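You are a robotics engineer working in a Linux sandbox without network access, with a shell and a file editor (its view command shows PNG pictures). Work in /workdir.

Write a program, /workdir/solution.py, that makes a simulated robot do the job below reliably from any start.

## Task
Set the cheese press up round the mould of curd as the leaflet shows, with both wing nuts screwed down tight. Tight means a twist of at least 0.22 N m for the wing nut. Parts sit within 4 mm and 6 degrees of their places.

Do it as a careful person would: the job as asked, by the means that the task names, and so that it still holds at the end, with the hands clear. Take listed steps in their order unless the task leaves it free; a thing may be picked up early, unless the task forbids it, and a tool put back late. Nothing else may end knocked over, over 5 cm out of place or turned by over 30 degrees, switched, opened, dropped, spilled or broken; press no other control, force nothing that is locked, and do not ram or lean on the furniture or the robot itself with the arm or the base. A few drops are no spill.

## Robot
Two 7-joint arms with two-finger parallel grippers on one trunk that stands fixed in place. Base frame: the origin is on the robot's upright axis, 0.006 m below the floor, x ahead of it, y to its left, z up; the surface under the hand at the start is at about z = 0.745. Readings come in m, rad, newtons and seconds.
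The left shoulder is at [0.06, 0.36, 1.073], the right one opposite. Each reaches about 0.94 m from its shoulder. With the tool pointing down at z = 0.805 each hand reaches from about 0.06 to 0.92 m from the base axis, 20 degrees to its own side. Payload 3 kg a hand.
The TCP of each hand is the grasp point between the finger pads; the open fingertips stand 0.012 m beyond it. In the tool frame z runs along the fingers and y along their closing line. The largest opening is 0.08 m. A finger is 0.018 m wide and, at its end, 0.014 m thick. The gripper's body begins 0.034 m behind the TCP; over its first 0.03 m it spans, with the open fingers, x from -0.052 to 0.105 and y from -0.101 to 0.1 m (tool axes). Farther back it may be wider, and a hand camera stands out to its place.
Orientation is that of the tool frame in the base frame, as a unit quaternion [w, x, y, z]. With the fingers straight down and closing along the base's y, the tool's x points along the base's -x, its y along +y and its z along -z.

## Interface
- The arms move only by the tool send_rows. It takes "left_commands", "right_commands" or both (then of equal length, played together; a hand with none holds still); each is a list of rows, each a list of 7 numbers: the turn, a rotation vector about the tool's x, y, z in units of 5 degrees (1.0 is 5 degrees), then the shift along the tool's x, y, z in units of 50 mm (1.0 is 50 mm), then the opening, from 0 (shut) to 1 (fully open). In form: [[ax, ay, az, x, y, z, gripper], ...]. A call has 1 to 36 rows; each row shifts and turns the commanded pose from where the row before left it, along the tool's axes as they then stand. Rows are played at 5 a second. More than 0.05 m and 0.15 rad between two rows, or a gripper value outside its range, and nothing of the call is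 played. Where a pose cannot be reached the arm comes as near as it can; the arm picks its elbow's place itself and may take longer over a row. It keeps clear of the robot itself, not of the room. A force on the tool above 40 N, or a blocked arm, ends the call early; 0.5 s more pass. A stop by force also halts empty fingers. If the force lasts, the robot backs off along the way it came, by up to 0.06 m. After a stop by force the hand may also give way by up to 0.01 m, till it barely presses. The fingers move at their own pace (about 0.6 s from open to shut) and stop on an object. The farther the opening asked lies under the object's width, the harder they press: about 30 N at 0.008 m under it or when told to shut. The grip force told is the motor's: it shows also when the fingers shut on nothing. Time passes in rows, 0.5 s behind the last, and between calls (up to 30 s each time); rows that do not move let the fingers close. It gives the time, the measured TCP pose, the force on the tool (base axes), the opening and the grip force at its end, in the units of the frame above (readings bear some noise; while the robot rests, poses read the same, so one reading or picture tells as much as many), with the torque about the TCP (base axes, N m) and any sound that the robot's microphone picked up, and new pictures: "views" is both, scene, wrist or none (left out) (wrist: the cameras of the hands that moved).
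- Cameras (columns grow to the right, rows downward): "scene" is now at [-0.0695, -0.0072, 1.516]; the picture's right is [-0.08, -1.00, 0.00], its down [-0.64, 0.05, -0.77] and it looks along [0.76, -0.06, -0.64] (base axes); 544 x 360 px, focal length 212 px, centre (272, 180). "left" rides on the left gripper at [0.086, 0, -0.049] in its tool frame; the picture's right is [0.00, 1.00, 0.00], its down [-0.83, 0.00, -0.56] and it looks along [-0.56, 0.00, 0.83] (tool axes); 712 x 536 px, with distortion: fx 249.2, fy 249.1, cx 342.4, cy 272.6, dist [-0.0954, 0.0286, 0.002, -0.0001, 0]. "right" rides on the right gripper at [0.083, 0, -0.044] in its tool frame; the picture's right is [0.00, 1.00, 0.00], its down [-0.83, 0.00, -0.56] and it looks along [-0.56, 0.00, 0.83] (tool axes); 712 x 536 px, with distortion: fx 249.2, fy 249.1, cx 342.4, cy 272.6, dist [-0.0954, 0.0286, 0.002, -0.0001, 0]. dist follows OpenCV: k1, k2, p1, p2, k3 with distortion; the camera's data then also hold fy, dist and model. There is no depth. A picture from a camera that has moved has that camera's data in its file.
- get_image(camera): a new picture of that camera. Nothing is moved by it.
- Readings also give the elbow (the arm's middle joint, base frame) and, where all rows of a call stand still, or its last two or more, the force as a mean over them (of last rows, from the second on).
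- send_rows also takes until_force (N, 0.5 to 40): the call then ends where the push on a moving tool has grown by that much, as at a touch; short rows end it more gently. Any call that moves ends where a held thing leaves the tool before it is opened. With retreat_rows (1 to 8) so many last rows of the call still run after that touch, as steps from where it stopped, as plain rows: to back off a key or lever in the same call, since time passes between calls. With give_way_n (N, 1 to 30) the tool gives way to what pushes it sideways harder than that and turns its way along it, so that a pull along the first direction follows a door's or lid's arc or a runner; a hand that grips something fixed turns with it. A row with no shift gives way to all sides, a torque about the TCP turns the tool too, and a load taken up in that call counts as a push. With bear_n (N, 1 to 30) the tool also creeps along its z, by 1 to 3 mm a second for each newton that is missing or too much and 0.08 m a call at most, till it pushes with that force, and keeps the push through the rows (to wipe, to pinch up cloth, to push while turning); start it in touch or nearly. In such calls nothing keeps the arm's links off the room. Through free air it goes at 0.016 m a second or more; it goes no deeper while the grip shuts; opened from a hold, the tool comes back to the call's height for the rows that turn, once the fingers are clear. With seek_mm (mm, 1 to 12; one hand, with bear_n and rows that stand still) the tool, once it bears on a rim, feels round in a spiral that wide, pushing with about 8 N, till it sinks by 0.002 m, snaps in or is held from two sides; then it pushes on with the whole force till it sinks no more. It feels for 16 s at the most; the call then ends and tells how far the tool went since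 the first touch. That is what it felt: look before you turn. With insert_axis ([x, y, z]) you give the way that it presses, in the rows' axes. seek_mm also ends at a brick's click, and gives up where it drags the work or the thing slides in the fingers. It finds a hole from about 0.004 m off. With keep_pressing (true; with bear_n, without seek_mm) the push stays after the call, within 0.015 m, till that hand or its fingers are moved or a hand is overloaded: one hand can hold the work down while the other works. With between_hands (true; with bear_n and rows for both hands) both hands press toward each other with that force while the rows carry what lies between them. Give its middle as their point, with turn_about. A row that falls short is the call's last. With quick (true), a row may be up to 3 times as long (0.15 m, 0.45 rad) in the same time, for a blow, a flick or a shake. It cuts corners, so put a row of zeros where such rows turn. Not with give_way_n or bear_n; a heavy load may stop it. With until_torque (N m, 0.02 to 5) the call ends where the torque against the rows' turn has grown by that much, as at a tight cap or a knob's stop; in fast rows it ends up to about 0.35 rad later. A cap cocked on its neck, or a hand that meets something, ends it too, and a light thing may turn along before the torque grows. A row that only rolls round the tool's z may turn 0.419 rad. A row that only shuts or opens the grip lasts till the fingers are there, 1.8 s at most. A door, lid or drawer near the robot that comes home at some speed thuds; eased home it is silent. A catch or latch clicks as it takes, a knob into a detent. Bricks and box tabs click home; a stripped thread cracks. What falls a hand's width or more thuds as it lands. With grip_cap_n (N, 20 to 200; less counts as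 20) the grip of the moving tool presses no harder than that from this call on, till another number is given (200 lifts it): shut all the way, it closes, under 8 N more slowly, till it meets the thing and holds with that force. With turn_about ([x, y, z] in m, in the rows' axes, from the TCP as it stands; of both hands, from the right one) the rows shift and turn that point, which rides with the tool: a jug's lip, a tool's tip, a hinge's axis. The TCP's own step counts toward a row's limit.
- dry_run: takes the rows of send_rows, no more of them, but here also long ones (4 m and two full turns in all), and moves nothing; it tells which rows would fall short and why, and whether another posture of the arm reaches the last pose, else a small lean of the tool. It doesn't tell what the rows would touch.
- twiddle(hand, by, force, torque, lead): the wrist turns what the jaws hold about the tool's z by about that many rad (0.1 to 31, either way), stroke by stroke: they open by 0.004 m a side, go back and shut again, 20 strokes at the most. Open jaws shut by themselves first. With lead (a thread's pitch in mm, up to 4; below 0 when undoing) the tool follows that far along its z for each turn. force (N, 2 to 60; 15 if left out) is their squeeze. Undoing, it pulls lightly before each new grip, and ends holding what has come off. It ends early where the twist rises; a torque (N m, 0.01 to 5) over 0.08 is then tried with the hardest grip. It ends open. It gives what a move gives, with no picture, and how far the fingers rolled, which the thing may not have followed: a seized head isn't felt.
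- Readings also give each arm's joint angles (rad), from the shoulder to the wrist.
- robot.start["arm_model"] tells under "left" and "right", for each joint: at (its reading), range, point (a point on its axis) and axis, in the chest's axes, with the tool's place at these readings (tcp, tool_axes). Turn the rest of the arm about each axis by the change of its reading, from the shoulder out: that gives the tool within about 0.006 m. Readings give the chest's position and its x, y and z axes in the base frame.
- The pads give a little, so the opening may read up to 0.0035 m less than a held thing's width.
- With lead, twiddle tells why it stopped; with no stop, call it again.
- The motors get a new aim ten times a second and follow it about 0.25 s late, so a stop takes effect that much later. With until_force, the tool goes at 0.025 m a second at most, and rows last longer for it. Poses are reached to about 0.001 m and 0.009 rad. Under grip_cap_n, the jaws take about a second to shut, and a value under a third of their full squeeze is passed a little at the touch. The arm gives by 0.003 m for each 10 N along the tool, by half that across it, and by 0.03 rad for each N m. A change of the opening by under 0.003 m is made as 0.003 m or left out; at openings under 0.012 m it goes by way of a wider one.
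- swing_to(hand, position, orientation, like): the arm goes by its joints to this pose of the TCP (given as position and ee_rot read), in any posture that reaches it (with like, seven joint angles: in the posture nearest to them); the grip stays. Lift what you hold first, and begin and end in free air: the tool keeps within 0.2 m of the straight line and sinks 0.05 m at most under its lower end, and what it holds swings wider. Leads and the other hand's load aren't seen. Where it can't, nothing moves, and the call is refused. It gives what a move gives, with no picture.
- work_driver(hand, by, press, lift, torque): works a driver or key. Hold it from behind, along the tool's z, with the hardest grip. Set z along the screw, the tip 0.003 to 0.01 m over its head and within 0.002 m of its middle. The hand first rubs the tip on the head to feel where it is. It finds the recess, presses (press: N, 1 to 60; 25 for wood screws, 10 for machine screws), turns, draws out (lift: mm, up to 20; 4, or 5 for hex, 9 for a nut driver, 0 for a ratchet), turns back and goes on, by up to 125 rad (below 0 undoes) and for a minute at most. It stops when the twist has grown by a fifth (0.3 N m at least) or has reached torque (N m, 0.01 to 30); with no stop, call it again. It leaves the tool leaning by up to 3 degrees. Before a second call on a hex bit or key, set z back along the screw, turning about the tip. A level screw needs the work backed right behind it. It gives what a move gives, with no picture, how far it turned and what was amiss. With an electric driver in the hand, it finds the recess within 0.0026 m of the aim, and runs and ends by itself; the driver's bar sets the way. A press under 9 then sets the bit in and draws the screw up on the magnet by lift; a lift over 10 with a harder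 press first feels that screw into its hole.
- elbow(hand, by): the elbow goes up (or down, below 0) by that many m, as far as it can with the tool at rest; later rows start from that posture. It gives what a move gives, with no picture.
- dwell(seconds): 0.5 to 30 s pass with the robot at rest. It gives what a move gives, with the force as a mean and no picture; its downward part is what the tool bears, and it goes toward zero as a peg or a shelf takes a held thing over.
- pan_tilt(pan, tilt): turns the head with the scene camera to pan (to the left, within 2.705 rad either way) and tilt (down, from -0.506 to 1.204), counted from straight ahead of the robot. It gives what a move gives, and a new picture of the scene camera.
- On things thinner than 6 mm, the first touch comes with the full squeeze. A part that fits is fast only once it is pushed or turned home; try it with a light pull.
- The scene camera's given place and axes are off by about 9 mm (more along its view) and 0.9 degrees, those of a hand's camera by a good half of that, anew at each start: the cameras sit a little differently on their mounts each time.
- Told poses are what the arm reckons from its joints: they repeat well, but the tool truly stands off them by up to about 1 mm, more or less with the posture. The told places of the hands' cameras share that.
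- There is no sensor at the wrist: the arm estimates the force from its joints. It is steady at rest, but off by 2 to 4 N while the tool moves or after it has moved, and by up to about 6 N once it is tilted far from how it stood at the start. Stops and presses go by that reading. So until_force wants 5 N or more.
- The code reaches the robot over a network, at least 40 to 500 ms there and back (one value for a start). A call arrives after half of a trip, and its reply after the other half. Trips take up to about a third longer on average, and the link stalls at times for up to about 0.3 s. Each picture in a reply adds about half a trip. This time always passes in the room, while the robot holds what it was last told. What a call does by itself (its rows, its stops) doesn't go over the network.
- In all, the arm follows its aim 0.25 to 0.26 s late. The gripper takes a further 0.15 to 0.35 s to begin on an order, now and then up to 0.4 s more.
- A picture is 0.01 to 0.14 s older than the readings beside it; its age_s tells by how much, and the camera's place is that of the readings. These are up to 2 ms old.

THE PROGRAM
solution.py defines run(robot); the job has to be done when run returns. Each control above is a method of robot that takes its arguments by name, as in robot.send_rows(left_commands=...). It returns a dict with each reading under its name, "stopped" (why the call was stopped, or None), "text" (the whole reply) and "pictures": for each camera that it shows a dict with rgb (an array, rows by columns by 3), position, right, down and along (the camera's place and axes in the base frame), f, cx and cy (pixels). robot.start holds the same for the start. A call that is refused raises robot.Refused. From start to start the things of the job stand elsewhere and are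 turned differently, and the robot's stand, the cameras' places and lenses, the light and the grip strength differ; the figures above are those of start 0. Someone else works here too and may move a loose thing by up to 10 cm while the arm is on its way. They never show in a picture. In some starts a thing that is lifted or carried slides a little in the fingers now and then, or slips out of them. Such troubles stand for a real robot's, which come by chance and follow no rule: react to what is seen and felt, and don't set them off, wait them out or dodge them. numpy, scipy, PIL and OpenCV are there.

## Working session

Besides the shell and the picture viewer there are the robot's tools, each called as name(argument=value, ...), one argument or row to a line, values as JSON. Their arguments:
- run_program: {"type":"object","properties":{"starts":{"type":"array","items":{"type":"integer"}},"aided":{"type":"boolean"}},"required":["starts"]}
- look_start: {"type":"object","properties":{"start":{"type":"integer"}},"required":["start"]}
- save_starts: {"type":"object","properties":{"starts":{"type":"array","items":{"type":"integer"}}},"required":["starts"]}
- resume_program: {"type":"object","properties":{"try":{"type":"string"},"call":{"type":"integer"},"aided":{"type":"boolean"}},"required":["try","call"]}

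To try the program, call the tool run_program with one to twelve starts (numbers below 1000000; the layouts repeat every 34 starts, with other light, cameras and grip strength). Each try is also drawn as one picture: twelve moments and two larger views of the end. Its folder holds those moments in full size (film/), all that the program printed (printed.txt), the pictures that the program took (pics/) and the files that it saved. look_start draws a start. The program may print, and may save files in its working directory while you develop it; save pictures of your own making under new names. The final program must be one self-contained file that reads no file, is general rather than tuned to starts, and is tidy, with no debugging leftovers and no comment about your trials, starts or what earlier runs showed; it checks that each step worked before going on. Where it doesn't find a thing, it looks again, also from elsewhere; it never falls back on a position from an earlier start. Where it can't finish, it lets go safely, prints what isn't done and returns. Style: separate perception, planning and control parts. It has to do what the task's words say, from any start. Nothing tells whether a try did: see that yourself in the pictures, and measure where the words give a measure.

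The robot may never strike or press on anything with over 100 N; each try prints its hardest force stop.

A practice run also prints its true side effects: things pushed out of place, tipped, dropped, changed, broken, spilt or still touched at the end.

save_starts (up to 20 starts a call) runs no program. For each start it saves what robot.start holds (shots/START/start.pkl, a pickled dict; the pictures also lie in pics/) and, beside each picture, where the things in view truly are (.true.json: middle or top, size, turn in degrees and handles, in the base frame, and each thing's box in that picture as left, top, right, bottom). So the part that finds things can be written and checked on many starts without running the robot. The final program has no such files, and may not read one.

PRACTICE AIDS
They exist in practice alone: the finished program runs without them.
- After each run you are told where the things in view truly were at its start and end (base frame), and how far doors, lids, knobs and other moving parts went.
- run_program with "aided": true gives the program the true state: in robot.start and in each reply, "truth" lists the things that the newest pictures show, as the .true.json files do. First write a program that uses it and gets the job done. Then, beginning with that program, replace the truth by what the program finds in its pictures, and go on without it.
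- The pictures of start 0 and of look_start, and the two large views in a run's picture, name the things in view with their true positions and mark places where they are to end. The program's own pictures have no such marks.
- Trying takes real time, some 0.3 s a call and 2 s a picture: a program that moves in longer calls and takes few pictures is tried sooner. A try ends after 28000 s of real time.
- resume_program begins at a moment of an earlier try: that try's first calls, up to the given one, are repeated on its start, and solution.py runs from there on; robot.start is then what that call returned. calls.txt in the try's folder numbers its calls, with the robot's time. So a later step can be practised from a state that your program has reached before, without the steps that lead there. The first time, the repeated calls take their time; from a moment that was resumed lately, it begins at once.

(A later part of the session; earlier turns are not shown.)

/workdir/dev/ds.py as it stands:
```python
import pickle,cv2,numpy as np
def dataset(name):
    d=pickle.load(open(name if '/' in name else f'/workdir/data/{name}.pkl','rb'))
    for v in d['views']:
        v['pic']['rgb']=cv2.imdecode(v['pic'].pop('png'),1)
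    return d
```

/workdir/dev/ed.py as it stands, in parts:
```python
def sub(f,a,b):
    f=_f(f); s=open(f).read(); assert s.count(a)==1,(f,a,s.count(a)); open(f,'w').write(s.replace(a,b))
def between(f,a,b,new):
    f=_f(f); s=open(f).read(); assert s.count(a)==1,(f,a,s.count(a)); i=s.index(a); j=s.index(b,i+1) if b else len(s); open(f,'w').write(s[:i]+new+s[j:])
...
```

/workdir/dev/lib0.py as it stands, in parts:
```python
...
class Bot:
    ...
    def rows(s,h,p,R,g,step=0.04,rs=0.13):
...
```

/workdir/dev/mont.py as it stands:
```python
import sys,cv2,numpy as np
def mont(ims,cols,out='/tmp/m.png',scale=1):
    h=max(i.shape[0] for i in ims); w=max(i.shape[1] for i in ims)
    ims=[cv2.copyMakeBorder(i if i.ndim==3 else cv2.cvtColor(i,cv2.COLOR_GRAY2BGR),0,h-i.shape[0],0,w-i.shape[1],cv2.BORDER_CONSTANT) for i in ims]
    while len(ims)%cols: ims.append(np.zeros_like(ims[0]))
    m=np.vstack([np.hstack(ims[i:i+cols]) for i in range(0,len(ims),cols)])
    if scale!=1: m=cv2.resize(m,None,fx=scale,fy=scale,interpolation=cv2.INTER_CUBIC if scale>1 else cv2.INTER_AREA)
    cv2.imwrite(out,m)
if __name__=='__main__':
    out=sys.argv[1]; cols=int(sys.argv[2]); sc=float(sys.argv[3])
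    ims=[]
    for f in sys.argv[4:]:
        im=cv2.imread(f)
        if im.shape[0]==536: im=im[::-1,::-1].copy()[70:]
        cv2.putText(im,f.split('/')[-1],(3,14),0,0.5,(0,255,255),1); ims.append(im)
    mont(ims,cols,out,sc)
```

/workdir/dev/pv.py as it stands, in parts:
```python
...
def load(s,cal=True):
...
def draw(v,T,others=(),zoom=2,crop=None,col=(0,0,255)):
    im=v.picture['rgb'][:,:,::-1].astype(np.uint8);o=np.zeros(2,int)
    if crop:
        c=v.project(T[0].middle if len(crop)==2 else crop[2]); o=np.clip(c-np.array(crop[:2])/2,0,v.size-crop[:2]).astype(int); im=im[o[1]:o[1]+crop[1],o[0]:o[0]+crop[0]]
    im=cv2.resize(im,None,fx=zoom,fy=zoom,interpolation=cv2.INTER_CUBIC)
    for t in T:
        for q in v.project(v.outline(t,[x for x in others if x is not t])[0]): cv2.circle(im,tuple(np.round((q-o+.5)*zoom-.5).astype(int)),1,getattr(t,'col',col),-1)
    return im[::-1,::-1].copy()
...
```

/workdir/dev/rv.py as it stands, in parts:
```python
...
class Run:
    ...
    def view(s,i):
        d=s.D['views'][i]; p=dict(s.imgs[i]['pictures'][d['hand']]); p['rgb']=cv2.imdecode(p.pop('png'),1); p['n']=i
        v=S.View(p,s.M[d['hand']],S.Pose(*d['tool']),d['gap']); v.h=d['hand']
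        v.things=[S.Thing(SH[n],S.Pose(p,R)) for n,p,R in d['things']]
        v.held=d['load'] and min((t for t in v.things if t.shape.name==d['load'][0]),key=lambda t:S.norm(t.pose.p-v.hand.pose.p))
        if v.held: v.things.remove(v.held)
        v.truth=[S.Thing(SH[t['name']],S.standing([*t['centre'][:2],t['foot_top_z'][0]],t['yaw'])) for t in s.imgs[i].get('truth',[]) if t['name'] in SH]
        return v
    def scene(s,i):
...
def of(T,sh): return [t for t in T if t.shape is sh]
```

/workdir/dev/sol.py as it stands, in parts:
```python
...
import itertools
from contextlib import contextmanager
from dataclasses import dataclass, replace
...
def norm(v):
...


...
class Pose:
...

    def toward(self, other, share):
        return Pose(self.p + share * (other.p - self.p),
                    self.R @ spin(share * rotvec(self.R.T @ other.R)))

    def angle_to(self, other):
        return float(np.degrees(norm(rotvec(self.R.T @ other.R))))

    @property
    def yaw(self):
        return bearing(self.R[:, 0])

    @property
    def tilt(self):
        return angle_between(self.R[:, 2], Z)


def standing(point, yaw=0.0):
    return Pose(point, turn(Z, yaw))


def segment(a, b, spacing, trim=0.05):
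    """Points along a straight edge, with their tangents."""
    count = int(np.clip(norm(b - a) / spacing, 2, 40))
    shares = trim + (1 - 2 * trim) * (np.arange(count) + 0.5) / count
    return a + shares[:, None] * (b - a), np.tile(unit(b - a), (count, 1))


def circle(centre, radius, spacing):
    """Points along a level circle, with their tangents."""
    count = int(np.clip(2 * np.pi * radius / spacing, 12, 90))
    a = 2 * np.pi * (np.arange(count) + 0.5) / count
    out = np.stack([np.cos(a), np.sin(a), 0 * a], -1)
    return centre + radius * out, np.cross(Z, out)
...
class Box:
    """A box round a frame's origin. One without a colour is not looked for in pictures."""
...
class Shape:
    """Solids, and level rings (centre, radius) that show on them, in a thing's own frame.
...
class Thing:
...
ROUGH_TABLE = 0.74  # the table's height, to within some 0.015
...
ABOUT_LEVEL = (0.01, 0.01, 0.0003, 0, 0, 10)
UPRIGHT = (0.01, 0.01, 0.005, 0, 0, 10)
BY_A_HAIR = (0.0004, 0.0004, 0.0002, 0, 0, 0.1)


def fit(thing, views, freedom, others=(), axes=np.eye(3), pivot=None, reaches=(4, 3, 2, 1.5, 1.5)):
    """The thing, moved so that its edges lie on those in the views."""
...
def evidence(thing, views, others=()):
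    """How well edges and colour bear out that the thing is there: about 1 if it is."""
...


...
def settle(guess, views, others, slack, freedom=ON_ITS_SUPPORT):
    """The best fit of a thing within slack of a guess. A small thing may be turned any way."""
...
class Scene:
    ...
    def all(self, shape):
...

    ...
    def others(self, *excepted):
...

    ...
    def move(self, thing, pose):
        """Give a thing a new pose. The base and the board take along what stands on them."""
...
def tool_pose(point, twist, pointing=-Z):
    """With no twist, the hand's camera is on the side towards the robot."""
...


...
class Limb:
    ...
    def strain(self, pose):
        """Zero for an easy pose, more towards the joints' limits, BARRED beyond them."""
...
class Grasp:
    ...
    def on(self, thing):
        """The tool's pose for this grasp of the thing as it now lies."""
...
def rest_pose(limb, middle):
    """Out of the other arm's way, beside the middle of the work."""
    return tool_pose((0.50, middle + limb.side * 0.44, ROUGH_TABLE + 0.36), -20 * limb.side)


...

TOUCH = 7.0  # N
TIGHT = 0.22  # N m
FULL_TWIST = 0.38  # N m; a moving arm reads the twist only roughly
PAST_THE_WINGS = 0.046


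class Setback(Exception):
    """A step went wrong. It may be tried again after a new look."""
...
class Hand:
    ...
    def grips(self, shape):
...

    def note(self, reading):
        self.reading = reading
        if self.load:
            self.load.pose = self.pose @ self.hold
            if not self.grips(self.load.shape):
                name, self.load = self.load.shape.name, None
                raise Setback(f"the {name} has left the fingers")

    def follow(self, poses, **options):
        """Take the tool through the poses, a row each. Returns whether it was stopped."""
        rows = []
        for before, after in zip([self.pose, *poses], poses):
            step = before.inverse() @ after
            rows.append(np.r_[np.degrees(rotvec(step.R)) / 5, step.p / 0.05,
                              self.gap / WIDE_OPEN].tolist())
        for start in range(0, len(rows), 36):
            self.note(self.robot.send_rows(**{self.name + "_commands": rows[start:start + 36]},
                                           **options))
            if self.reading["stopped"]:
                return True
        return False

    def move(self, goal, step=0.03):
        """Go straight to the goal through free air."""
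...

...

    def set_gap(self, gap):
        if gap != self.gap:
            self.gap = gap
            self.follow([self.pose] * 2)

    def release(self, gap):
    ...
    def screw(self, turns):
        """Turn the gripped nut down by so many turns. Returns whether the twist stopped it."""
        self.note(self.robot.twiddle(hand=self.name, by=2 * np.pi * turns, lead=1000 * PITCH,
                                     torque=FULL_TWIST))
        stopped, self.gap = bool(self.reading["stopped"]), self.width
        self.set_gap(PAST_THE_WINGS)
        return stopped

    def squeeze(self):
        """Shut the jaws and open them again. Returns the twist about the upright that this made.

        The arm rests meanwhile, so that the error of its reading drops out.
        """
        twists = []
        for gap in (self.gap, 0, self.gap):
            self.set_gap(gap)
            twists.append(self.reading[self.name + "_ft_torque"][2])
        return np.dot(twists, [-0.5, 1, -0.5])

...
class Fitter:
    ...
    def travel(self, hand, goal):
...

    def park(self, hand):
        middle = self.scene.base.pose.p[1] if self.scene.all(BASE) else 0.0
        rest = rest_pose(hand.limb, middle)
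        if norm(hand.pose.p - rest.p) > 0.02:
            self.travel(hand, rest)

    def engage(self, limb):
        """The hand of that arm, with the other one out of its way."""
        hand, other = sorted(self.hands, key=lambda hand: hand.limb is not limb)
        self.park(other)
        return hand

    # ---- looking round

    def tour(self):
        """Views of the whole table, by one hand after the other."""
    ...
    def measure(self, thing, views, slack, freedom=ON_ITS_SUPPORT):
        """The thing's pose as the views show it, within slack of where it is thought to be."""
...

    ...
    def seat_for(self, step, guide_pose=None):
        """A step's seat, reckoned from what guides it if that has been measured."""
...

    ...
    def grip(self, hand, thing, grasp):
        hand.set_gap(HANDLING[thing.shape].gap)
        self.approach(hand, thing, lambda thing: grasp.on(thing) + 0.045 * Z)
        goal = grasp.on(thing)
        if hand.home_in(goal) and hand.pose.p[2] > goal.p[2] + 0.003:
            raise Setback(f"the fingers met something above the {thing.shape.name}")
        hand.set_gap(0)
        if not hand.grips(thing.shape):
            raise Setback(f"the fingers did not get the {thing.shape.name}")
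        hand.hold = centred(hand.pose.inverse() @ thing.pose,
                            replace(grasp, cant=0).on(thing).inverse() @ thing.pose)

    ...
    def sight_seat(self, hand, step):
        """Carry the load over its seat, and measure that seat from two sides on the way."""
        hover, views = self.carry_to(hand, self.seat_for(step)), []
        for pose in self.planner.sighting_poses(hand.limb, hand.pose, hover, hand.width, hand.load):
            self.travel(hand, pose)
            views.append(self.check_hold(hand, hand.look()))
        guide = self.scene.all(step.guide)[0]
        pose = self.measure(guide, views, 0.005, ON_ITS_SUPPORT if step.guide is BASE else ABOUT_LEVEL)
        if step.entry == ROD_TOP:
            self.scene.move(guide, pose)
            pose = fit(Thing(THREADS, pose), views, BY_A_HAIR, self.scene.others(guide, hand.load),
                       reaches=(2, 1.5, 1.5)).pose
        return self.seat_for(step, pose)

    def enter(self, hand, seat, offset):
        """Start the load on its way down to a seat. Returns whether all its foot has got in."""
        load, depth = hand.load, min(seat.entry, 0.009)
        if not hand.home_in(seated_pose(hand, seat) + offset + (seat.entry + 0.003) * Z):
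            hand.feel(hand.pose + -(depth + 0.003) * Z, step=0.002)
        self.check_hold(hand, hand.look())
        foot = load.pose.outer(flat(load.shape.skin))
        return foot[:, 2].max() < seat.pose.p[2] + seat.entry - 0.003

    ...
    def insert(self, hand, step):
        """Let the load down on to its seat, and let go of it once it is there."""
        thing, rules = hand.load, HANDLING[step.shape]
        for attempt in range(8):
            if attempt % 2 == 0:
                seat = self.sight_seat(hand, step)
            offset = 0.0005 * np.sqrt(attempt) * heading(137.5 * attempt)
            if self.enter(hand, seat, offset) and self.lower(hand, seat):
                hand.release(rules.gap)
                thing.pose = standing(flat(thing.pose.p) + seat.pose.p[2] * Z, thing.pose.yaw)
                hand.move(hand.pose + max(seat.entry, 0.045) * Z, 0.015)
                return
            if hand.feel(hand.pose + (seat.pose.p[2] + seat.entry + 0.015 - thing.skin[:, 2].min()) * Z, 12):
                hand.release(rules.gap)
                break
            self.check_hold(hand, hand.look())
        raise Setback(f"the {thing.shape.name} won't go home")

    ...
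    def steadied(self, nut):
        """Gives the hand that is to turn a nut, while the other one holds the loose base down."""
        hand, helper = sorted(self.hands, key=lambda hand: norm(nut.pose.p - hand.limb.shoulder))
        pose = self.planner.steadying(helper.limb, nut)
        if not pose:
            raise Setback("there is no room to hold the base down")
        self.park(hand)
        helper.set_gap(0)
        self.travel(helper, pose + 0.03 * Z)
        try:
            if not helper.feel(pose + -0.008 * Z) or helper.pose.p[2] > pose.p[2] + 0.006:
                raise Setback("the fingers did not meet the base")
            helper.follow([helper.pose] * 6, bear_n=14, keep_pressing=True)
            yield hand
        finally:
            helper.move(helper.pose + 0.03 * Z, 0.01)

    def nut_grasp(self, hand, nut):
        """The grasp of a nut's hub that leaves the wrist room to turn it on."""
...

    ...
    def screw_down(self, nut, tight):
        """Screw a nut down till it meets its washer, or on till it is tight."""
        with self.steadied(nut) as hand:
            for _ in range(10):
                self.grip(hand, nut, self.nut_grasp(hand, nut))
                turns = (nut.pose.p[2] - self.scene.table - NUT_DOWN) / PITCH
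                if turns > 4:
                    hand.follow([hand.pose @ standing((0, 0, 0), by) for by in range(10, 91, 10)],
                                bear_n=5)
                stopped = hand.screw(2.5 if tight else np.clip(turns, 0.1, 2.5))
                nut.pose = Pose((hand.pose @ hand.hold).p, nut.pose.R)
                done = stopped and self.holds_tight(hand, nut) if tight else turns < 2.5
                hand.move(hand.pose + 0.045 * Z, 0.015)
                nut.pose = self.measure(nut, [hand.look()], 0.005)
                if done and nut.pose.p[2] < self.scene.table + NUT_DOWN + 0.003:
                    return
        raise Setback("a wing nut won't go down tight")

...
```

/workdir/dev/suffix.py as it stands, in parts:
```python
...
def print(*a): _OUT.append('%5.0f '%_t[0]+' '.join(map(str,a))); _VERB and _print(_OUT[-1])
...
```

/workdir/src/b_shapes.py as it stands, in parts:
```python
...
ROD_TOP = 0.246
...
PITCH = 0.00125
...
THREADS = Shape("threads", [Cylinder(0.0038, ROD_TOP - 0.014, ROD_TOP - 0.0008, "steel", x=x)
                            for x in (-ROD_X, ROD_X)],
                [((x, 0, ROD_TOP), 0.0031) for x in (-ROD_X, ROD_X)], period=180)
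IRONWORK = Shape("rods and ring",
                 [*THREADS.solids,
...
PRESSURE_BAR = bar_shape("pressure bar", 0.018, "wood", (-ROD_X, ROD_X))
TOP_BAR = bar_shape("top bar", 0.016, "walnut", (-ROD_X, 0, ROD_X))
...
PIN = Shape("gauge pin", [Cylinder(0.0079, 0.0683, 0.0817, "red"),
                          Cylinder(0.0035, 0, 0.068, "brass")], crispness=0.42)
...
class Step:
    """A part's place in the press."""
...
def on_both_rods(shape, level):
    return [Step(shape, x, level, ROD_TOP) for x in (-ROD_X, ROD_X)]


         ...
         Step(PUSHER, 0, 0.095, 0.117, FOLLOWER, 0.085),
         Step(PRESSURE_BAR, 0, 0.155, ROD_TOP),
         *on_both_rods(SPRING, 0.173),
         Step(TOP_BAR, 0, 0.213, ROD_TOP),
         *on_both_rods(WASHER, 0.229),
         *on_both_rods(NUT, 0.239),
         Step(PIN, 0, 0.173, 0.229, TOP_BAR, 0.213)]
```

```bash
cd /workdir/dev && ls && cat build.py suffix.py ed.py tscene.py rv.py lg; ls ../runs | tail -20
```

```text
armchk.py
ba0.py
ba1.py
build.py
cal.pkl
cam.py
cams.pkl
col.py
corr0l.npy
corr0r.npy
cov.py
dims.py
ds.py
ed.py
elb.py
exp1.py
fing.py
holdtest.py
leaflets.pkl
lg
lib0.py
mont.py
mounts.pkl
plantest.py
pv.py
rel.py
replay.py
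rodtest.py
rv.py
slides.py
sol.py
sold.py
steadytest.py
suffix.py
t1.py
t2.py
t3.py
t4.py
t5.py
tints.pkl
tints.py
tools_truth.py
top.py
tscene.py
vload.py
import glob,os,sys,pickle
def source(): return ''.join(open(f).read() for f in sorted(glob.glob('/workdir/src/*.py')))
def put(p,s):
    if not os.path.exists(p) or open(p).read()!=s: open(p+str(os.getpid()),'w').write(s); os.rename(p+str(os.getpid()),p)
put('/workdir/dev/sol.py',source()); put('/workdir/dev/sold.py',source()+open('/workdir/dev/suffix.py').read())
if __name__=='__main__':
    s=open('/workdir/dev/sol.py' if 'final' in sys.argv else '/workdir/dev/sold.py').read()
    if 'resume' in sys.argv:
        n=int(sys.argv[3]); s+='_BASECALL=%d\n_RESUME=%r\n'%(n,pickle.dumps(pickle.load(open(f'/workdir/runs/{sys.argv[2]}/states.pkl','rb'))['states'][n]))
    put('/workdir/solution.py',s)


# ---------------- development logging ----------------
import pickle, time, traceback, functools, sys
_LOG=[];_TRUTH={};_OUT=[];_t=[0]
_print=print
def print(*a): _OUT.append('%5.0f '%_t[0]+' '.join(map(str,a))); _VERB and _print(_OUT[-1])
_VERB=False
def _mm(v): return '('+' '.join('%.1f'%(1000*x) for x in v)+')'
def _tr(shape,p):
    n='cheese press base' if shape in (BASE,THREADS) else shape.name
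    c=[t for t in _TRUTH.get('now',[]) if t['name']==n]
    if not c: return ''
    t=min(c,key=lambda t:norm(np.array(t['centre'])-p.p-shape.middle))
    return ' TRUEERR %s yaw %.1f tilt %s'%(_mm(p.p-[*t['centre'][:2],t['foot_top_z'][0]]),wrap(p.yaw-t['yaw'],shape.period) if shape.period else 0,t['tilt'])
class _Rec:
    def __init__(s,r): s.r=r; s.start=r.start; s.Refused=r.Refused; s.keep('start',{},r.start)
    def keep(s,n,k,r):
        r=dict(r); r['pictures']={c:{**{a:b for a,b in p.items() if a!='rgb'},'png':cv2.imencode('.png',p['rgb'])[1]} for c,p in r.get('pictures',{}).items()}; _LOG.append((n,k,r))
    def __getattr__(s,n):
        def f(**k):
            r=getattr(s.r,n)(**k); _TRUTH['calls']=_TRUTH.get('calls',0)+1; _VERB or s.keep(n,k,r); _t[0]=r.get('time_s',_t[0])
            if n=='get_image': _TRUTH['now']=r.get('truth',[]); _TRUTH['n']=_TRUTH.get('n',-1)+1; r['pictures'][k['camera']]['n']=_TRUTH['n']
            else:
                t=[l for l in r['text'].split('\n') if l and not l.startswith(('left_','right_','chest','head','time_s','truth')) and 'joints allow' not in l and (n=='twiddle' or 'as much as was asked' not in l)]
                if t: print('   #',n,t)
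            return r
        return f
def _wrap(cls,name,before=None,after=None):
    o=cls[name] if isinstance(cls,dict) else getattr(cls,name)
    def f(*a,**k):
        if before: before(*a,**k)
        r=o(*a,**k)
        if after: after(r,*a,**k)
        return r
    cls.__setitem__(name,f) if isinstance(cls,dict) else setattr(cls,name,f)
_STATES={};_RESUME=None;_BASECALL=0
_SH={s.name:s for s in [*globals().values(),*STANDS.values()] if isinstance(s,Shape)}
def _state(s): return dict(table=s.scene.table,bounds=s.scene.bounds,things=[(t.shape.name,t.pose.p,t.pose.R) for t in s.scene.things],hands=[(h.mount.error.p,h.mount.error.R,h.gap,h.mount.grey) for h in s.hands],places=[(h.mount.place.p,h.mount.place.R) for h in s.hands],tight=s.tight,readings=[{k:v for k,v in h.reading.items() if k.startswith(h.name)} for h in s.hands],start={k:s.robot.start[k] for k in ('chest position','chest axes','arm_model')})
def _restore(s,d):
    s.scene.table,s.scene.bounds=d['table'],d['bounds']; s.scene.things=[Thing(_SH[n],Pose(p,R)) for n,p,R in d['things']]; s.tight=d['tight']
    for h,q in zip(s.hands,d.get('places',())): h.mount.place=Pose(*q)
    for h,(p,R,g,y),r in zip(s.hands,d['hands'],d['readings']): h.mount.grey=y; h.mount.error=Pose(p,R); h.gap=g; h.reading=r
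def _mark(what):
    def f(s,st=STEPS[-2]):
        n=_TRUTH.get('calls',0)+_BASECALL; _STATES[n]=_state(s); print('==',what,st.shape.name,st.x,'call',n)
    return f
_wrap(Fitter,'install',_mark('install'))
_wrap(Fitter,'tighten',_mark('tighten'))
_wrap(Fitter,'take',lambda s,t,p:print(' take','RL'[p.limb.side>0],p.grasp.spot,'lean',p.grasp.lean,'cost %.1f'%p.cost,'twist %.0f'%twist_of(p.grasp.on(t))))
_wrap(Fitter,'slide',lambda s,d:print(' slide',d.bar.shape.name,'RL'[d.limb.side>0],'at %.0f'%(1000*d.press.p[0]),_mm(d.track[-1].p-d.track[0].p),'turn %.0f'%wrap(d.track[-1].yaw-d.track[0].yaw),'cost %.1f'%d.cost,'lean %.0f'%(180-d.press.tilt)))
_wrap(Scene,'relocate',lambda s,t,*a:setattr(t,'_p',t.pose),lambda r,s,t,*a:(t is a[-1] or norm(t._p.p-t.pose.p)>.001) and print('  relocate',t.shape.name,r,_mm(t.pose.p-t._p.p),'%.0f° tilt %.0f'%(wrap(t.pose.yaw-t._p.yaw,t.shape.period or 360),t.pose.tilt),_tr(t.shape,t.pose)))
_wrap(Fitter,'measure',None,lambda r,s,t,v,*a,**k:print('  measure',t.shape.name,[x.picture['n'] for x in v],_mm(r.p-t.pose.p),'%.1f°'%wrap(r.yaw-t.pose.yaw),'ev %.2f'%evidence(t.at(r),v,s.scene.others(t,*(h.load for h in s.hands))),_tr(t.shape,r)))
def _mh(w,h,v):
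    T=v.hand.pose; r=w.hold; sh=_SH[w.portrait.name]; print('  hold',[v.picture['n']],_mm(r.outer(sh.middle)-h.outer(sh.middle)),'%.1f°'%np.degrees(rotvec(r.R@h.R.T))[1],'ag %.2f>%.2f'%(agreement(Thing(w.portrait,T@h),[v]),agreement(Thing(w.portrait,T@r),[v])),_tr(sh,T@r))
_wrap(HoldWatch,'__init__',None,lambda r,w,sh,h,v:_mh(w,h,v))
_wrap(HoldWatch,'update',lambda w,v:setattr(w,'_h',w.hold),lambda r,w,v:_mh(w,w._h,v))
_VIEWS=[];_F=[]
_wrap(Fitter,'__init__',None,lambda r,s,*a:_F.append(s))
_wrap(Hand,'look',None,lambda v,h:_VIEWS.append(dict(hand=h.name,tool=(h.pose.p,h.pose.R),gap=h.width,load=h.load and (h.load.shape.name,h.hold.p,h.hold.R),things=[(t.shape.name,t.pose.p,t.pose.R) for t in _F[-1].scene.things])))
_wrap(Hand,'feel',None,lambda r,h,g,*a,**k:r and print('  touch',_mm(h.pose.p-g.p),h.reading[h.name+'_wrist_force']))
_wrap(Hand,'set_gap',None,lambda r,h,g:g==0 and print('  shut',h.width,h.reading[h.name+'_gripper_force']))
_wrap(Hand,'home_in',None,lambda r,h,g,*a:print('  homed',_mm(h.pose.p-g.p),np.degrees(rotvec(h.pose.R@g.R.T)).round(2)))
_wrap(Fitter,'enter',None,lambda r,s,h,seat,o:print('  entered',r,_mm(h.load.pose.p-seat.pose.p-seat.entry*Z),'lean %.1f'%h.load.pose.tilt))
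_wrap(Fitter,'lower',None,lambda r,s,h,seat:print('  lowered',r,_mm(h.load.pose.p-seat.pose.p)))
_wrap(Hand,'squeeze',None,lambda r,h:print('  squeeze %.2f'%r))
_wrap(Fitter,'screw_down',lambda s,n,t:print(' screw_down',_mm(n.pose.p),t))
def _nuts(): T=_F[-1].scene.table; return [(t['name'][:3],round(1000*(t['foot_top_z'][0]-T),1),t['yaw'],t['tilt']) for t in _TRUTH.get('now',[]) if t['name'] in ('wing nut','top bar')]
_wrap(Hand,'screw',lambda h,t:print('  screw %.1f'%t,h.name,'at %.1f'%(1000*((h.pose@h.hold).p[2]-_F[-1].scene.table)),_nuts()))
_run=run
def _resuming(d):
    def survey(s): _restore(s,d)
    Fitter.survey=survey
def run(robot):
    rec=_Rec(robot); t0=time.time()
    if _RESUME: d=pickle.loads(_RESUME); _resuming(d); rec.start={**rec.start,**d['start']}
    try: _run(rec)
    except Exception: print(traceback.format_exc()[-900:])
    print('real %.0f s, cpu %.0f s'%(time.time()-t0,time.process_time()))
    if not _VERB:
        pickle.dump(_LOG,open('log.pkl','wb')); open('log.txt','w').write('\n'.join(_OUT)+'\n')
        pickle.dump(dict(states=_STATES,views=_VIEWS,resume=_RESUME,greys={h.name:h.mount.grey for h in _F[-1].hands},mounts={h.name:(h.mount.error.p,h.mount.error.R) for h in _F[-1].hands}),open('states.pkl','wb'))
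def sub(f,a,b):
    f=_f(f); s=open(f).read(); assert s.count(a)==1,(f,a,s.count(a)); open(f,'w').write(s.replace(a,b))
def between(f,a,b,new):
    f=_f(f); s=open(f).read(); assert s.count(a)==1,(f,a,s.count(a)); i=s.index(a); j=s.index(b,i+1) if b else len(s); open(f,'w').write(s[:i]+new+s[j:])
import glob
def _f(f): return f if '/' in f else glob.glob('/workdir/src/'+f+'_*')[0]
import build, sol as S, numpy as np, tools_truth as tt, time, sys, cv2, pickle
np.set_printoptions(precision=3,suppress=True,linewidth=200)
SH={s.name:s for s in vars(S).values() if isinstance(s,S.Shape)}; SH['cheese press base']=S.BASE
L=[S.Limb(1,np.array([.06,.36,1.073])),S.Limb(-1,np.array([.06,-.36,1.073]))]
def scene(n,upto=0):
    T={}
    for t in tt.truth(n):
        if t['name'] in SH and t['name']!='leaflet': T[t['name'],round(t['centre'][0],2),round(t['centre'][1],2)]=S.Thing(SH[t['name']],S.standing([*t['centre'][:2],t['foot_top_z'][0]],t['yaw']))
    s=S.Scene(.74)
    for t in T.values(): s.add(t)
    far=max(t.skin[:,0].max() for t in s.things if abs(t.pose.p[1]-s.base.pose.p[1])<.33)
    D=pickle.load(open('/workdir/dev/leaflets.pkl','rb'))
    s.add(S.Thing(S.LEAFLET,S.standing([*D[n]['centre'][:2],s.table],D[n]['yaw']) if n in D else S.standing([far+.03+.096,s.base.pose.p[1],s.table],-90)))
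    s.stake_out()
    for st in S.STEPS[:upto]:
        c=s.loose(st.shape)
        if c: c[0].pose=st.place(s.base.pose)
    return s,S.Planner(s,L)
"R=Run('013_start2'); v=R.view(i) (v.things, v.held, v.truth); offline access to a try's pictures"
import build, sol as S, numpy as np, pickle, glob, cv2, sys, time
from mont import mont
from pv import draw
np.set_printoptions(precision=2,suppress=True,linewidth=200)
SH={s.name:s for s in [*vars(S).values(),*S.STANDS.values()] if isinstance(s,S.Shape)}; SH['cheese press base']=S.BASE
class Run:
    def __init__(s,r):
        s.dir=sorted(glob.glob(f'/workdir/runs/*{r}'))[-1]; s.L=pickle.load(open(s.dir+'/log.pkl','rb')); s.D=pickle.load(open(s.dir+'/states.pkl','rb'))
        s.imgs=[r for n,k,r in s.L if n=='get_image']; s.M={h:S.Mount(S.Pose(*m)) for h,m in s.D['mounts'].items()}; s.n=len(s.D['views'])
        st=[*s.D['states'].values(),{}][0]
        for i,(h,m) in enumerate(s.M.items()):
            if 'places' in st: m.place=S.Pose(*st['places'][i]); continue
            P=[v.hand.pose.inverse()@v.told for v in map(s.view,range(10)) if v.h==h]; m.place=S.Pose(np.mean([q.p for q in P],0),S.Rotation.from_matrix([q.R for q in P]).mean().as_matrix())
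        for h,m in s.M.items(): m.grey=s.D['greys'][h] if 'greys' in s.D else S.commonest_tint([v for v in map(s.view,range(10)) if v.h==h])
    def view(s,i):
        d=s.D['views'][i]; p=dict(s.imgs[i]['pictures'][d['hand']]); p['rgb']=cv2.imdecode(p.pop('png'),1); p['n']=i
        v=S.View(p,s.M[d['hand']],S.Pose(*d['tool']),d['gap']); v.h=d['hand']
        v.things=[S.Thing(SH[n],S.Pose(p,R)) for n,p,R in d['things']]
        v.held=d['load'] and min((t for t in v.things if t.shape.name==d['load'][0]),key=lambda t:S.norm(t.pose.p-v.hand.pose.p))
        if v.held: v.things.remove(v.held)
        v.truth=[S.Thing(SH[t['name']],S.standing([*t['centre'][:2],t['foot_top_z'][0]],t['yaw'])) for t in s.imgs[i].get('truth',[]) if t['name'] in SH]
        return v
    def scene(s,i):
        sc=S.Scene(.74); sc.things=s.view(i).things; sc.table=sc.base.pose.p[2]; st=list(s.D['states'].values()); sc.bounds=st[0]['bounds'] if st else None; return sc
def of(T,sh): return [t for t in T if t.shape is sh]
#!/bin/bash
d=$(ls -d /workdir/runs/*$1 | tail -1); shift
sed 's/TRUEERR/T/;s/yaw -\?0.0 tilt 0//;s/ tilt 0//;s/(0.0 0.0 0.0) -\?0.0°/=/' $d/log.txt | awk -v a=${1:-0} -v b=${2:-99999} '$1>=a && $1<=b || $1!~/^[0-9]+$/' | cut -c1-${W:-190}
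013_start3
013_start4
014_start0
014_start2
014_start4
014_start5
015_start0
015_start2
015_start4
015_start5
016_start0
016_start2
016_start4
016_start5
017_start0
017_start2
017_start4
018_start0
019_start0
020_start0
```

```bash
cd /workdir && tail -40 solution.py; cat runs/020_start0/printed.txt | cut -c1-200 | head -40; cat dev/elb.py; cd dev; W=150 ./lg 019_start0 | grep -v 'homed\|hold \[' | tail -45
```

```text
                    print("SETBACK", latest)
                    setback = latest
            else:
                return
        for hand in self.hands:
            self.park(hand)


def seated_pose(hand, seat):
    """The tool's pose that puts the load upright on its seat, with the least turn."""
    now = hand.load.pose
    upright = Pose(seat.pose.p, aligning(now.R[:, 2], Z) @ now.R)
    if hand.load.shape in BARS:
        upright = min(same_looks(hand.load.shape, seat.pose), key=upright.angle_to)
    return upright @ hand.hold.inverse()


def centred(hold, planned):
    """A part's pose in the hand once the pads have brought it to their middle."""
    hold = hold.turned(aligning(hold.R @ planned.R[1], Y), PAD_MIDDLE * Z)
    return hold + (planned.p[1] - hold.p[1]) * Y


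def run(robot):
    Fitter(robot).assemble()

def run(robot):
    F=Fitter(robot); h=F.hands[1]
    def show(t): r=h.reading; print(t,r['time_s'],r['right_joint angles'],r['right_position'],r['stopped'])
    def go(x,y,z,tw): h.move(tool_pose((x,y,z),tw)); show('go')
    for rest in (0.5,0.68):
        go(.62,-.36,1.08,86); go(.74,-.01,1.06,75); go(.62,-.3,1.08,0); go(.7,-.18,1.06,-20)
        h.note(robot.elbow(hand='right',by=-0.03)); show('down')
        go(rest,-.5,1.1,20)
        h.note(robot.elbow(hand='right',by=0.3)); show('up'); print(h.reading['text'][-120:])
        go(.74,-.01,1.06,75)
        h.note(robot.elbow(hand='right',by=0.3)); show('up')
        go(rest,-.5,1.1,20)
        q=list(robot.start['right_joint angles']); q[0]=q[2]=q[4]=0
        h.note(robot.swing_to(hand='right',position=h.reading['right_position'],orientation=h.reading['right_ee_rot'],like=q)); show('swing')
go 3.1 [0.035, 0.031, -0.035, 2.007, 0.003, 1.105, -1.504] [0.6199, -0.3595, 1.0801] None
go 6.4 [0.415, 0.806, 0.117, 0.897, -0.093, 1.44, -0.801] [0.7404, -0.0111, 1.0585] None
go 9.4 [0.22, 0.04, -0.117, 1.995, 0.014, 1.108, 0.101] [0.6195, -0.3008, 1.0797] None
go 11.4 [0.33, 0.375, -0.063, 1.588, 0.021, 1.183, 0.607] [0.7007, -0.1787, 1.059] None
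down 13.5 [1.079, 0.602, -1.031, 1.567, 0.529, 1.281, 0.312] [0.7003, -0.1785, 1.0598] None
go 17.1 [0.925, -0.649, -1.056, 2.269, -0.576, 1.281, -0.194] [0.4992, -0.5006, 1.0996] None
up 18.9 [0.34, -0.342, -0.597, 2.297, -0.204, 1.141, -0.489] [0.4995, -0.4995, 1.0994] None
1, 1.0731]
chest axes: [[1.0, 0.0001, 0.0], [-0.0001, 1.0, -0.0001], [0.0, 0.0001, 1.0]]
head pan, tilt: [-0.077, 0.698]
go 23.6 [0.588, 0.815, -0.216, 0.894, 0.155, 1.449, -0.89] [0.7397, -0.0106, 1.058] None
up 24.7 [0.586, 0.819, -0.216, 0.883, 0.155, 1.452, -0.888] [0.7408, -0.0106, 1.0586] None
go 29.3 [0.328, -0.339, -0.583, 2.29, -0.204, 1.15, -0.494] [0.4997, -0.5002, 1.1015] None
swing 30.3 [0.328, -0.339, -0.583, 2.29, -0.202, 1.148, -0.494] [0.4998, -0.5003, 1.1019] None
go 32.9 [0.553, 0.037, -0.557, 2.011, 0.017, 1.101, -1.515] [0.6198, -0.3594, 1.0791] None
go 36.3 [0.642, 0.838, -0.337, 0.864, 0.244, 1.473, -0.916] [0.741, -0.0114, 1.0612] None
go 39.2 [0.778, 0.058, -0.684, 1.995, 0.051, 1.105, 0.066] [0.6208, -0.2993, 1.0775] None
go 41.0 [0.813, 0.442, -0.653, 1.588, 0.279, 1.206, 0.456] [0.7001, -0.1809, 1.0611] None
down 42.6 [1.131, 0.653, -1.122, 1.569, 0.604, 1.302, 0.272] [0.7002, -0.1808, 1.0605] None
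go 45.7 [0.709, 0.473, -1.127, 1.651, 0.44, 1.302, -0.841] [0.6785, -0.4995, 1.101] None
up 47.2 [0.463, 0.33, -0.789, 1.663, 0.243, 1.248, -0.717] [0.6784, -0.5002, 1.1009] None
1, 1.0731]
chest axes: [[1.0, -0.0001, 0.0], [0.0001, 1.0, 0.0001], [0.0, -0.0001, 1.0]]
head pan, tilt: [-0.077, 0.698]
go 51.4 [0.648, 0.817, -0.332, 0.902, 0.243, 1.452, -0.927] [0.7386, -0.0104, 1.0602] None
up 52.5 [0.648, 0.815, -0.33, 0.906, 0.244, 1.449, -0.927] [0.7384, -0.01, 1.0602] None
go 56.6 [0.41, 0.318, -0.724, 1.658, 0.216, 1.25, -0.705] [0.6799, -0.4988, 1.1024] None
swing 58.9 [-0.23, 0.25, 0.01, 1.658, -0.003, 1.236, -0.565] [0.6798, -0.4988, 1.1027] None
from rv import *
from tscene import L as LB
for r in sys.argv[1].split(','):
  R=Run(r); last={}; print(r)
  for n,k,x in R.L:
    if 'left_elbow' not in x: continue
    for h,l in zip(('left','right'),LB):
        w,a,b,c=x[h+'_ee_rot']; P=S.Pose(x[h+'_position'],S.Rotation.from_quat([a,b,c,w]).as_matrix()); hub,back=l.wrist(P); line=S.unit(hub+.088*back-l.shoulder)
        e=np.array(x[h+'_elbow'])-l.shoulder; e-=line*(e@line); up=S.unit(S.Z-line[2]*line); sw=np.degrees(np.arctan2(-l.side*e@np.cross(line,up),e@up))
        if abs(sw-last.get(h,0))>float(sys.argv[2]): last[h]=sw; print('%.0f%s%s:%.0f'%(x['time_s'],h[0],'T'*(n=='twiddle'),sw),end=' ')
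  print()
 2370   measure top bar [125, 126] (-4.7 6.1 0.2) -6.2° ev 0.81  T (3.4 7.5 1.8) yaw 0.3
 2376   touch (0.1 -0.3 8.4) [-0.5, 0.0, 1.8]
 2376   entered False (-0.1 0.1 -0.8) lean 0.2
 2384   touch (0.0 -0.3 8.8) [0.4, 0.4, 1.3]
 2384   entered False (-0.4 -0.5 -0.9) lean 0.4
 2391   measure top bar [131, 132] (-5.1 5.1 0.2) -6.2° ev 0.81  T (3.0 6.4 1.8) yaw 0.3
 2397   touch (-0.4 0.2 7.4) [0.0, 0.6, 2.3]
 2397   entered False (1.1 -1.1 -1.0) lean 0.5
 2406   touch (0.3 -0.2 8.0) [0.8, 1.2, 2.5]
 2406   entered False (1.5 0.9 -0.8) lean 0.4
 2412   measure top bar [137, 138] (-5.2 5.1 0.2) -6.2° ev 0.81  T (2.9 6.5 1.8) yaw 0.3
 2418   touch (-0.2 -0.3 8.1) [-0.5, -1.4, 1.3]
 2418   entered False (-1.2 0.2 -0.9) lean 0.1
 2425   touch (0.0 -0.4 7.4) [0.3, 0.0, 2.2]
 2425   entered False (0.7 -1.0 -1.1) lean 0.1
 2432   measure top bar [143, 144] (-4.8 5.7 0.3) -6.2° ev 0.81  T (3.3 7.0 1.9) yaw 0.3
 2438   touch (-0.5 0.2 8.8) [0.2, -0.3, 0.2]
 2438   entered False (-0.9 1.2 -1.0) lean 0.1
 2446   touch (0.3 -0.4 8.2) [0.0, 0.4, 2.4]
 2446   entered False (0.1 -1.5 -1.1) lean 0.3
 2448 SETBACK the gauge pin won't go home
 2457   shut 0.0 22.3
 2464   touch (-0.4 0.4 8.6) [0.5, 0.7, 3.5]
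 2466 EXP 0.38
 2467    # send_rows ['heard: thud']
 2469 lds_tight(hand,nut); hand.move(hand.pose+0.045*Z,0.015); nut.pose=s.measure(nut,[hand.look()],0.005)
    ~~~~~~^^^^^^^^^^^^^^^^^^^^^^^^^^^^^^^^
  File "solution.py", line 1687, in grip
    hand.set_gap(HANDLING[thing.shape].gap)
    ~~~~~~~~~~~~^^^^^^^^^^^^^^^^^^^^^^^^^^^
  File "solution.py", line 1939, in f
    r=o(*a,**k)
  File "solution.py", line 1499, in set_gap
    self.follow([self.pose] * 2)
    ~~~~~~~~~~~^^^^^^^^^^^^^^^^^
  File "solution.py", line 1476, in follow
    self.note(self.robot.send_rows(**{self.name + "_commands": rows[start:start + 36]},
    ~~~~~~~~~^^^^^^^^^^^^^^^^^^^^^^^^^^^^^^^^^^^^^^^^^^^^^^^^^^^^^^^^^^^^^^^^^^^^^^^^^^
                                   **options))
                                   ^^^^^^^^^^^
  File "solution.py", line 1466, in note
    raise Setback(f"the {name} has left the fingers")
<run_path>.Setback: the gauge pin has left the fingers

 2469 real 3747 s, cpu 34 s
```

```bash
cd /workdir/dev && python - <<'E'
from ed import *
# --- posture
sub('e','''    return tool_pose((0.50, middle + limb.side * 0.44, ROUGH_TABLE + 0.36), -20 * limb.side)''',
'''    return tool_pose((0.68, middle + 0.04 + limb.side * 0.48, ROUGH_TABLE + 0.36), -20 * limb.side)''')
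sub('f','''PAST_THE_WINGS = 0.046
''','''PAST_THE_WINGS = 0.046
ELBOW_UP = [0, 0.25, 0, 1.66, 0, 1.24]  # rad
''')
between('f','''    def note(self, reading):''','''    def follow(''','''    @property
    def slouch(self):
        """How far, in rad, the arm has drifted from the posture with its elbow up."""
        return np.abs(self.reading[self.name + "_joint angles"])[[2, 4]].max()

    def order(self, control, **arguments):
        """Use one of the robot's controls, and check that the load is still there."""
        try:
            self.reading = getattr(self.robot, control)(**arguments)
        except self.robot.Refused as refusal:
            raise Setback(f"the robot refused: {refusal}") from refusal
        if self.load:
            self.load.pose = self.pose @ self.hold
            if not self.grips(self.load.shape):
                name, self.load = self.load.shape.name, None
                raise Setback(f"the {name} has left the fingers")

    def raise_elbow(self):
        position, orientation, joints = (list(self.reading[self.name + key])
                                         for key in ("_position", "_ee_rot", "_joint angles"))
        with suppress(Setback):
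            self.order("swing_to", hand=self.name, position=position, orientation=orientation,
                       like=ELBOW_UP + joints[6:])

''')
sub('f','''            self.note(self.robot.send_rows(**{self.name + "_commands": rows[start:start + 36]},
                                           **options))
''','''            self.order("send_rows", **{self.name + "_commands": rows[start:start + 36]}, **options)
''')
sub('f','''    def set_gap(self, gap):
        if gap != self.gap:
            self.gap = gap
            self.follow([self.pose] * 2)
''','''    def set_gap(self, gap, **options):
        if gap != self.gap:
            self.gap = gap
            self.follow([self.pose] * 2, **options)
''')
sub('f','''        self.note(self.robot.twiddle(hand=self.name, by=2 * np.pi * turns, lead=1000 * PITCH,
                                     torque=FULL_TWIST))
''','''        self.order("twiddle", hand=self.name, by=2 * np.pi * turns, lead=1000 * PITCH,
                   torque=FULL_TWIST)
''')
sub('f','''        for gap in (self.gap, 0, self.gap):
            self.set_gap(gap)
''','''        for gap, force in ((self.gap, 200), (0, 20), (self.gap, 200)):
            self.set_gap(gap, grip_cap_n=force)
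''')
sub('a','from contextlib import contextmanager','from contextlib import contextmanager, suppress')
sub('f','''            self.travel(hand, rest)

    def engage(self, limb):
        """The hand of that arm, with the other one out of its way."""
        hand, other = sorted(self.hands, key=lambda hand: hand.limb is not limb)
        self.park(other)
''','''            self.travel(hand, rest)
        if hand.slouch > 0.5:
            hand.raise_elbow()

    def engage(self, limb):
        """The hand of that arm, with the other one out of its way."""
        hand, other = sorted(self.hands, key=lambda hand: hand.limb is not limb)
        self.park(other)
        if hand.slouch > 0.8:
            self.park(hand)
''')
# --- nuts
sub('f','''        hand, helper = sorted(self.hands, key=lambda hand: norm(nut.pose.p - hand.limb.shoulder))
''','''        def unfitness(hand):
            across = hand.limb.side * (nut.pose.p - self.scene.base.pose.p)[1] < 0
            return hand.limb.strain(self.nut_grasp(hand, nut).on(nut) + HOVER * Z) + 10 * across

        hand, helper = sorted(self.hands, key=unfitness)
''')
sub('f','TOUCH = 7.0  # N\n','HOVER = 0.045\nTOUCH = 7.0  # N\n')
sub('f','grasp.on(thing) + 0.045 * Z','grasp.on(thing) + HOVER * Z')
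sub('f','max(seat.entry, 0.045)','max(seat.entry, HOVER)')
sub('f','hand.move(hand.pose + 0.045 * Z, 0.015)','hand.move(hand.pose + HOVER * Z, 0.015)')
# --- pin
sub('b','''IRONWORK = Shape(''','''CENTRE_HOLE = Shape("centre hole", [Box((0.14, 0.0356, 0.0156), (0, 0, 0.2203), "walnut")],
                    [((0, 0, 0.2283), 0.0045)], period=180)
IRONWORK = Shape(''')
sub('b','Step(shape, x, level, ROD_TOP) for','Step(shape, x, level, ROD_TOP, THREADS) for')
sub('b','Step(PRESSURE_BAR, 0, 0.155, ROD_TOP)','Step(PRESSURE_BAR, 0, 0.155, ROD_TOP, THREADS)')
sub('b','Step(TOP_BAR, 0, 0.213, ROD_TOP)','Step(TOP_BAR, 0, 0.213, ROD_TOP, THREADS)')
sub('b','Step(PIN, 0, 0.173, 0.229, TOP_BAR, 0.213)','Step(PIN, 0, 0.173, 0.229, CENTRE_HOLE)')
sub('c','BY_A_HAIR = (0.0004, 0.0004, 0.0002, 0, 0, 0.1)\n','PLAY = {THREADS: (0.0004, 0.0004, 0.0002, 0, 0, 0.1), CENTRE_HOLE: (0.001, 0.001, 0.0004, 0, 0, 0.3)}\n')
between('f','''        guide = self.scene.all(step.guide)[0]''','''    def enter(''','''        if step.guide in PLAY:
            base = self.scene.base
            self.scene.move(base, self.measure(base, views, 0.009))
            pose = fit(Thing(step.guide, base.pose), views, PLAY[step.guide], reaches=(2, 1.5, 1.5)).pose
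        else:
            pose = self.measure(self.scene.all(step.guide)[0], views, 0.005, ABOUT_LEVEL)
        return self.seat_for(step, pose)

''')
E
grep -n "BY_A_HAIR\|\.note(" ../src/* suffix.py; sed -i "s/_wrap(Hand,'set_gap',None,lambda r,h,g:/_wrap(Hand,'set_gap',None,lambda r,h,g,**k:/" suffix.py
cat > pintest.py <<'E'
from rv import *
R=Run('019_start0'); print(R.n)
for a in (119,125,131,137,143):
    V=[R.view(a),R.view(a+1)]
    for v in V: v.load=v.held
    sc=R.scene(a); base=sc.base; oth=sc.others(base)
    seen=S.fit(S.settle(base,V,oth,.009),V,S.ON_ITS_SUPPORT,oth); tb=of(V[1].truth,S.BASE)[0]
    print('base',1000*(seen.pose.p-tb.pose.p),seen.pose.yaw,tb.pose.yaw,S.evidence(seen,V,oth))
    sc.move(base,seen.pose)
    h=S.fit(S.Thing(S.CENTRE_HOLE,base.pose),V,S.PLAY[S.CENTRE_HOLE],reaches=(2,1.5,1.5)); t=of(V[1].truth,S.TOP_BAR)[0]
    print('  hole',1000*(h.pose.p+[0,0,.2123]-t.pose.p),'base-bar',1000*(base.pose.p-t.pose.p)[:2])
mont([draw(v,[h],[],3,crop=(200,140,t.pose.p)) for v in V])
E
python pintest.py
```

```text
149
base [ 0.1  -0.94  0.81] -111.62161568294725 -111.0 1.0238513357569057
  hole [ 1.1  -0.94  1.11] base-bar [ 1.1  -0.94]
base [-0.16 -0.23  0.81] -110.52855121162443 -111.0 0.822720354762169
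  hole [0.68 0.33 1.48] base-bar [ 0.84 -0.23]
base [-0.09 -0.28  0.81] -110.5638991120547 -111.0 0.8032382143076991
  hole [0.75 0.33 1.51] base-bar [ 0.91 -0.28]
base [-0.33 -0.3   0.81] -110.59318440681146 -111.0 0.8013515915725011
  hole [0.6  0.49 1.44] base-bar [ 0.67 -0.3 ]
base [-0.07 -0.2   0.81] -110.47775518928474 -111.0 0.8247701162308664
  hole [0.79 0.44 1.53] base-bar [ 0.93 -0.2 ]Traceback (most recent call last):
  File "/workdir/dev/pintest.py", line 12, in <module>
    mont([draw(v,[h],[],3,crop=(200,140,t.pose.p)) for v in V])
    ~~~~^^^^^^^^^^^^^^^^^^^^^^^^^^^^^^^^^^^^^^^^^^^^^^^^^^^^^^^
TypeError: mont() missing 1 required positional argument: 'cols'
```

```bash
cd /workdir/dev && cat mont.py pv.py | head -50; sed -i 's/^mont(\[draw.*/mont([draw(v,[h],[],2,crop=(300,240,t.pose.p)) for v in V],2)/' pintest.py && python pintest.py >/dev/null
```

```text
import sys,cv2,numpy as np
def mont(ims,cols,out='/tmp/m.png',scale=1):
    h=max(i.shape[0] for i in ims); w=max(i.shape[1] for i in ims)
    ims=[cv2.copyMakeBorder(i if i.ndim==3 else cv2.cvtColor(i,cv2.COLOR_GRAY2BGR),0,h-i.shape[0],0,w-i.shape[1],cv2.BORDER_CONSTANT) for i in ims]
    while len(ims)%cols: ims.append(np.zeros_like(ims[0]))
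    m=np.vstack([np.hstack(ims[i:i+cols]) for i in range(0,len(ims),cols)])
    if scale!=1: m=cv2.resize(m,None,fx=scale,fy=scale,interpolation=cv2.INTER_CUBIC if scale>1 else cv2.INTER_AREA)
    cv2.imwrite(out,m)
if __name__=='__main__':
    out=sys.argv[1]; cols=int(sys.argv[2]); sc=float(sys.argv[3])
    ims=[]
    for f in sys.argv[4:]:
        im=cv2.imread(f)
        if im.shape[0]==536: im=im[::-1,::-1].copy()[70:]
        cv2.putText(im,f.split('/')[-1],(3,14),0,0.5,(0,255,255),1); ims.append(im)
    mont(ims,cols,out,sc)
import build, sol as S, numpy as np, pickle, time, sys, cv2
from ds import dataset; from cam import qmat; from mont import mont
np.set_printoptions(precision=2,suppress=True,linewidth=200)
SH={s.name:s for s in vars(S).values() if isinstance(s,S.Shape)}; SH['cheese press base']=S.BASE
def things(T): return [S.Thing(SH[t['name']],S.standing([*t['centre'][:2],t['foot_top_z'][0]],t['yaw'])) for t in T if t['name'] in SH]
def load(s,cal=True):
    d=dataset(f'a{s}'); M={h:S.Mount(S.Pose()) for h in ('left','right')}; V=[]
    for v in d['views'][1:]:
        h=v['cam'];st=v['state']; x=S.View(v['pic'],M[h],S.Pose(st[h+'_position'],qmat(st[h+'_ee_rot'])),.08); x.tag=v['tag'];x.h=h;V.append(x)
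    if cal:
        E=pickle.load(open('cal.pkl','rb'))
        for h in M: M[h].error=S.Pose(*E[s,h])
    for h in M: M[h].grey=S.commonest_tint([v for v in V if v.h==h and v.tag=='survey'])
    return V,M,things(d['truth'])
def draw(v,T,others=(),zoom=2,crop=None,col=(0,0,255)):
    im=v.picture['rgb'][:,:,::-1].astype(np.uint8);o=np.zeros(2,int)
    if crop:
        c=v.project(T[0].middle if len(crop)==2 else crop[2]); o=np.clip(c-np.array(crop[:2])/2,0,v.size-crop[:2]).astype(int); im=im[o[1]:o[1]+crop[1],o[0]:o[0]+crop[0]]
    im=cv2.resize(im,None,fx=zoom,fy=zoom,interpolation=cv2.INTER_CUBIC)
    for t in T:
        for q in v.project(v.outline(t,[x for x in others if x is not t])[0]): cv2.circle(im,tuple(np.round((q-o+.5)*zoom-.5).astype(int)),1,getattr(t,'col',col),-1)
    return im[::-1,::-1].copy()
if __name__=='__main__':
    O=pickle.load(open('mounts.pkl','rb'));E={}
    for s in range(12):
        V,M,T=load(s,False)
        for h in M:
            t0=time.time();q=S.calibrate([v for v in V if v.h==h and v.tag=='survey']);e=M[h].error;o=O[s,h];E[s,h]=(e.p,e.R)
            print(s,h[0],'%.2f'%q,(e.p-o[3:])*1000,np.degrees(S.rotvec(e.R)-o[:3]),'%.1fs'%(time.time()-t0),end=' | ' if h=='left' else '\n')
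    pickle.dump(E,open('cal.pkl','wb'))
```

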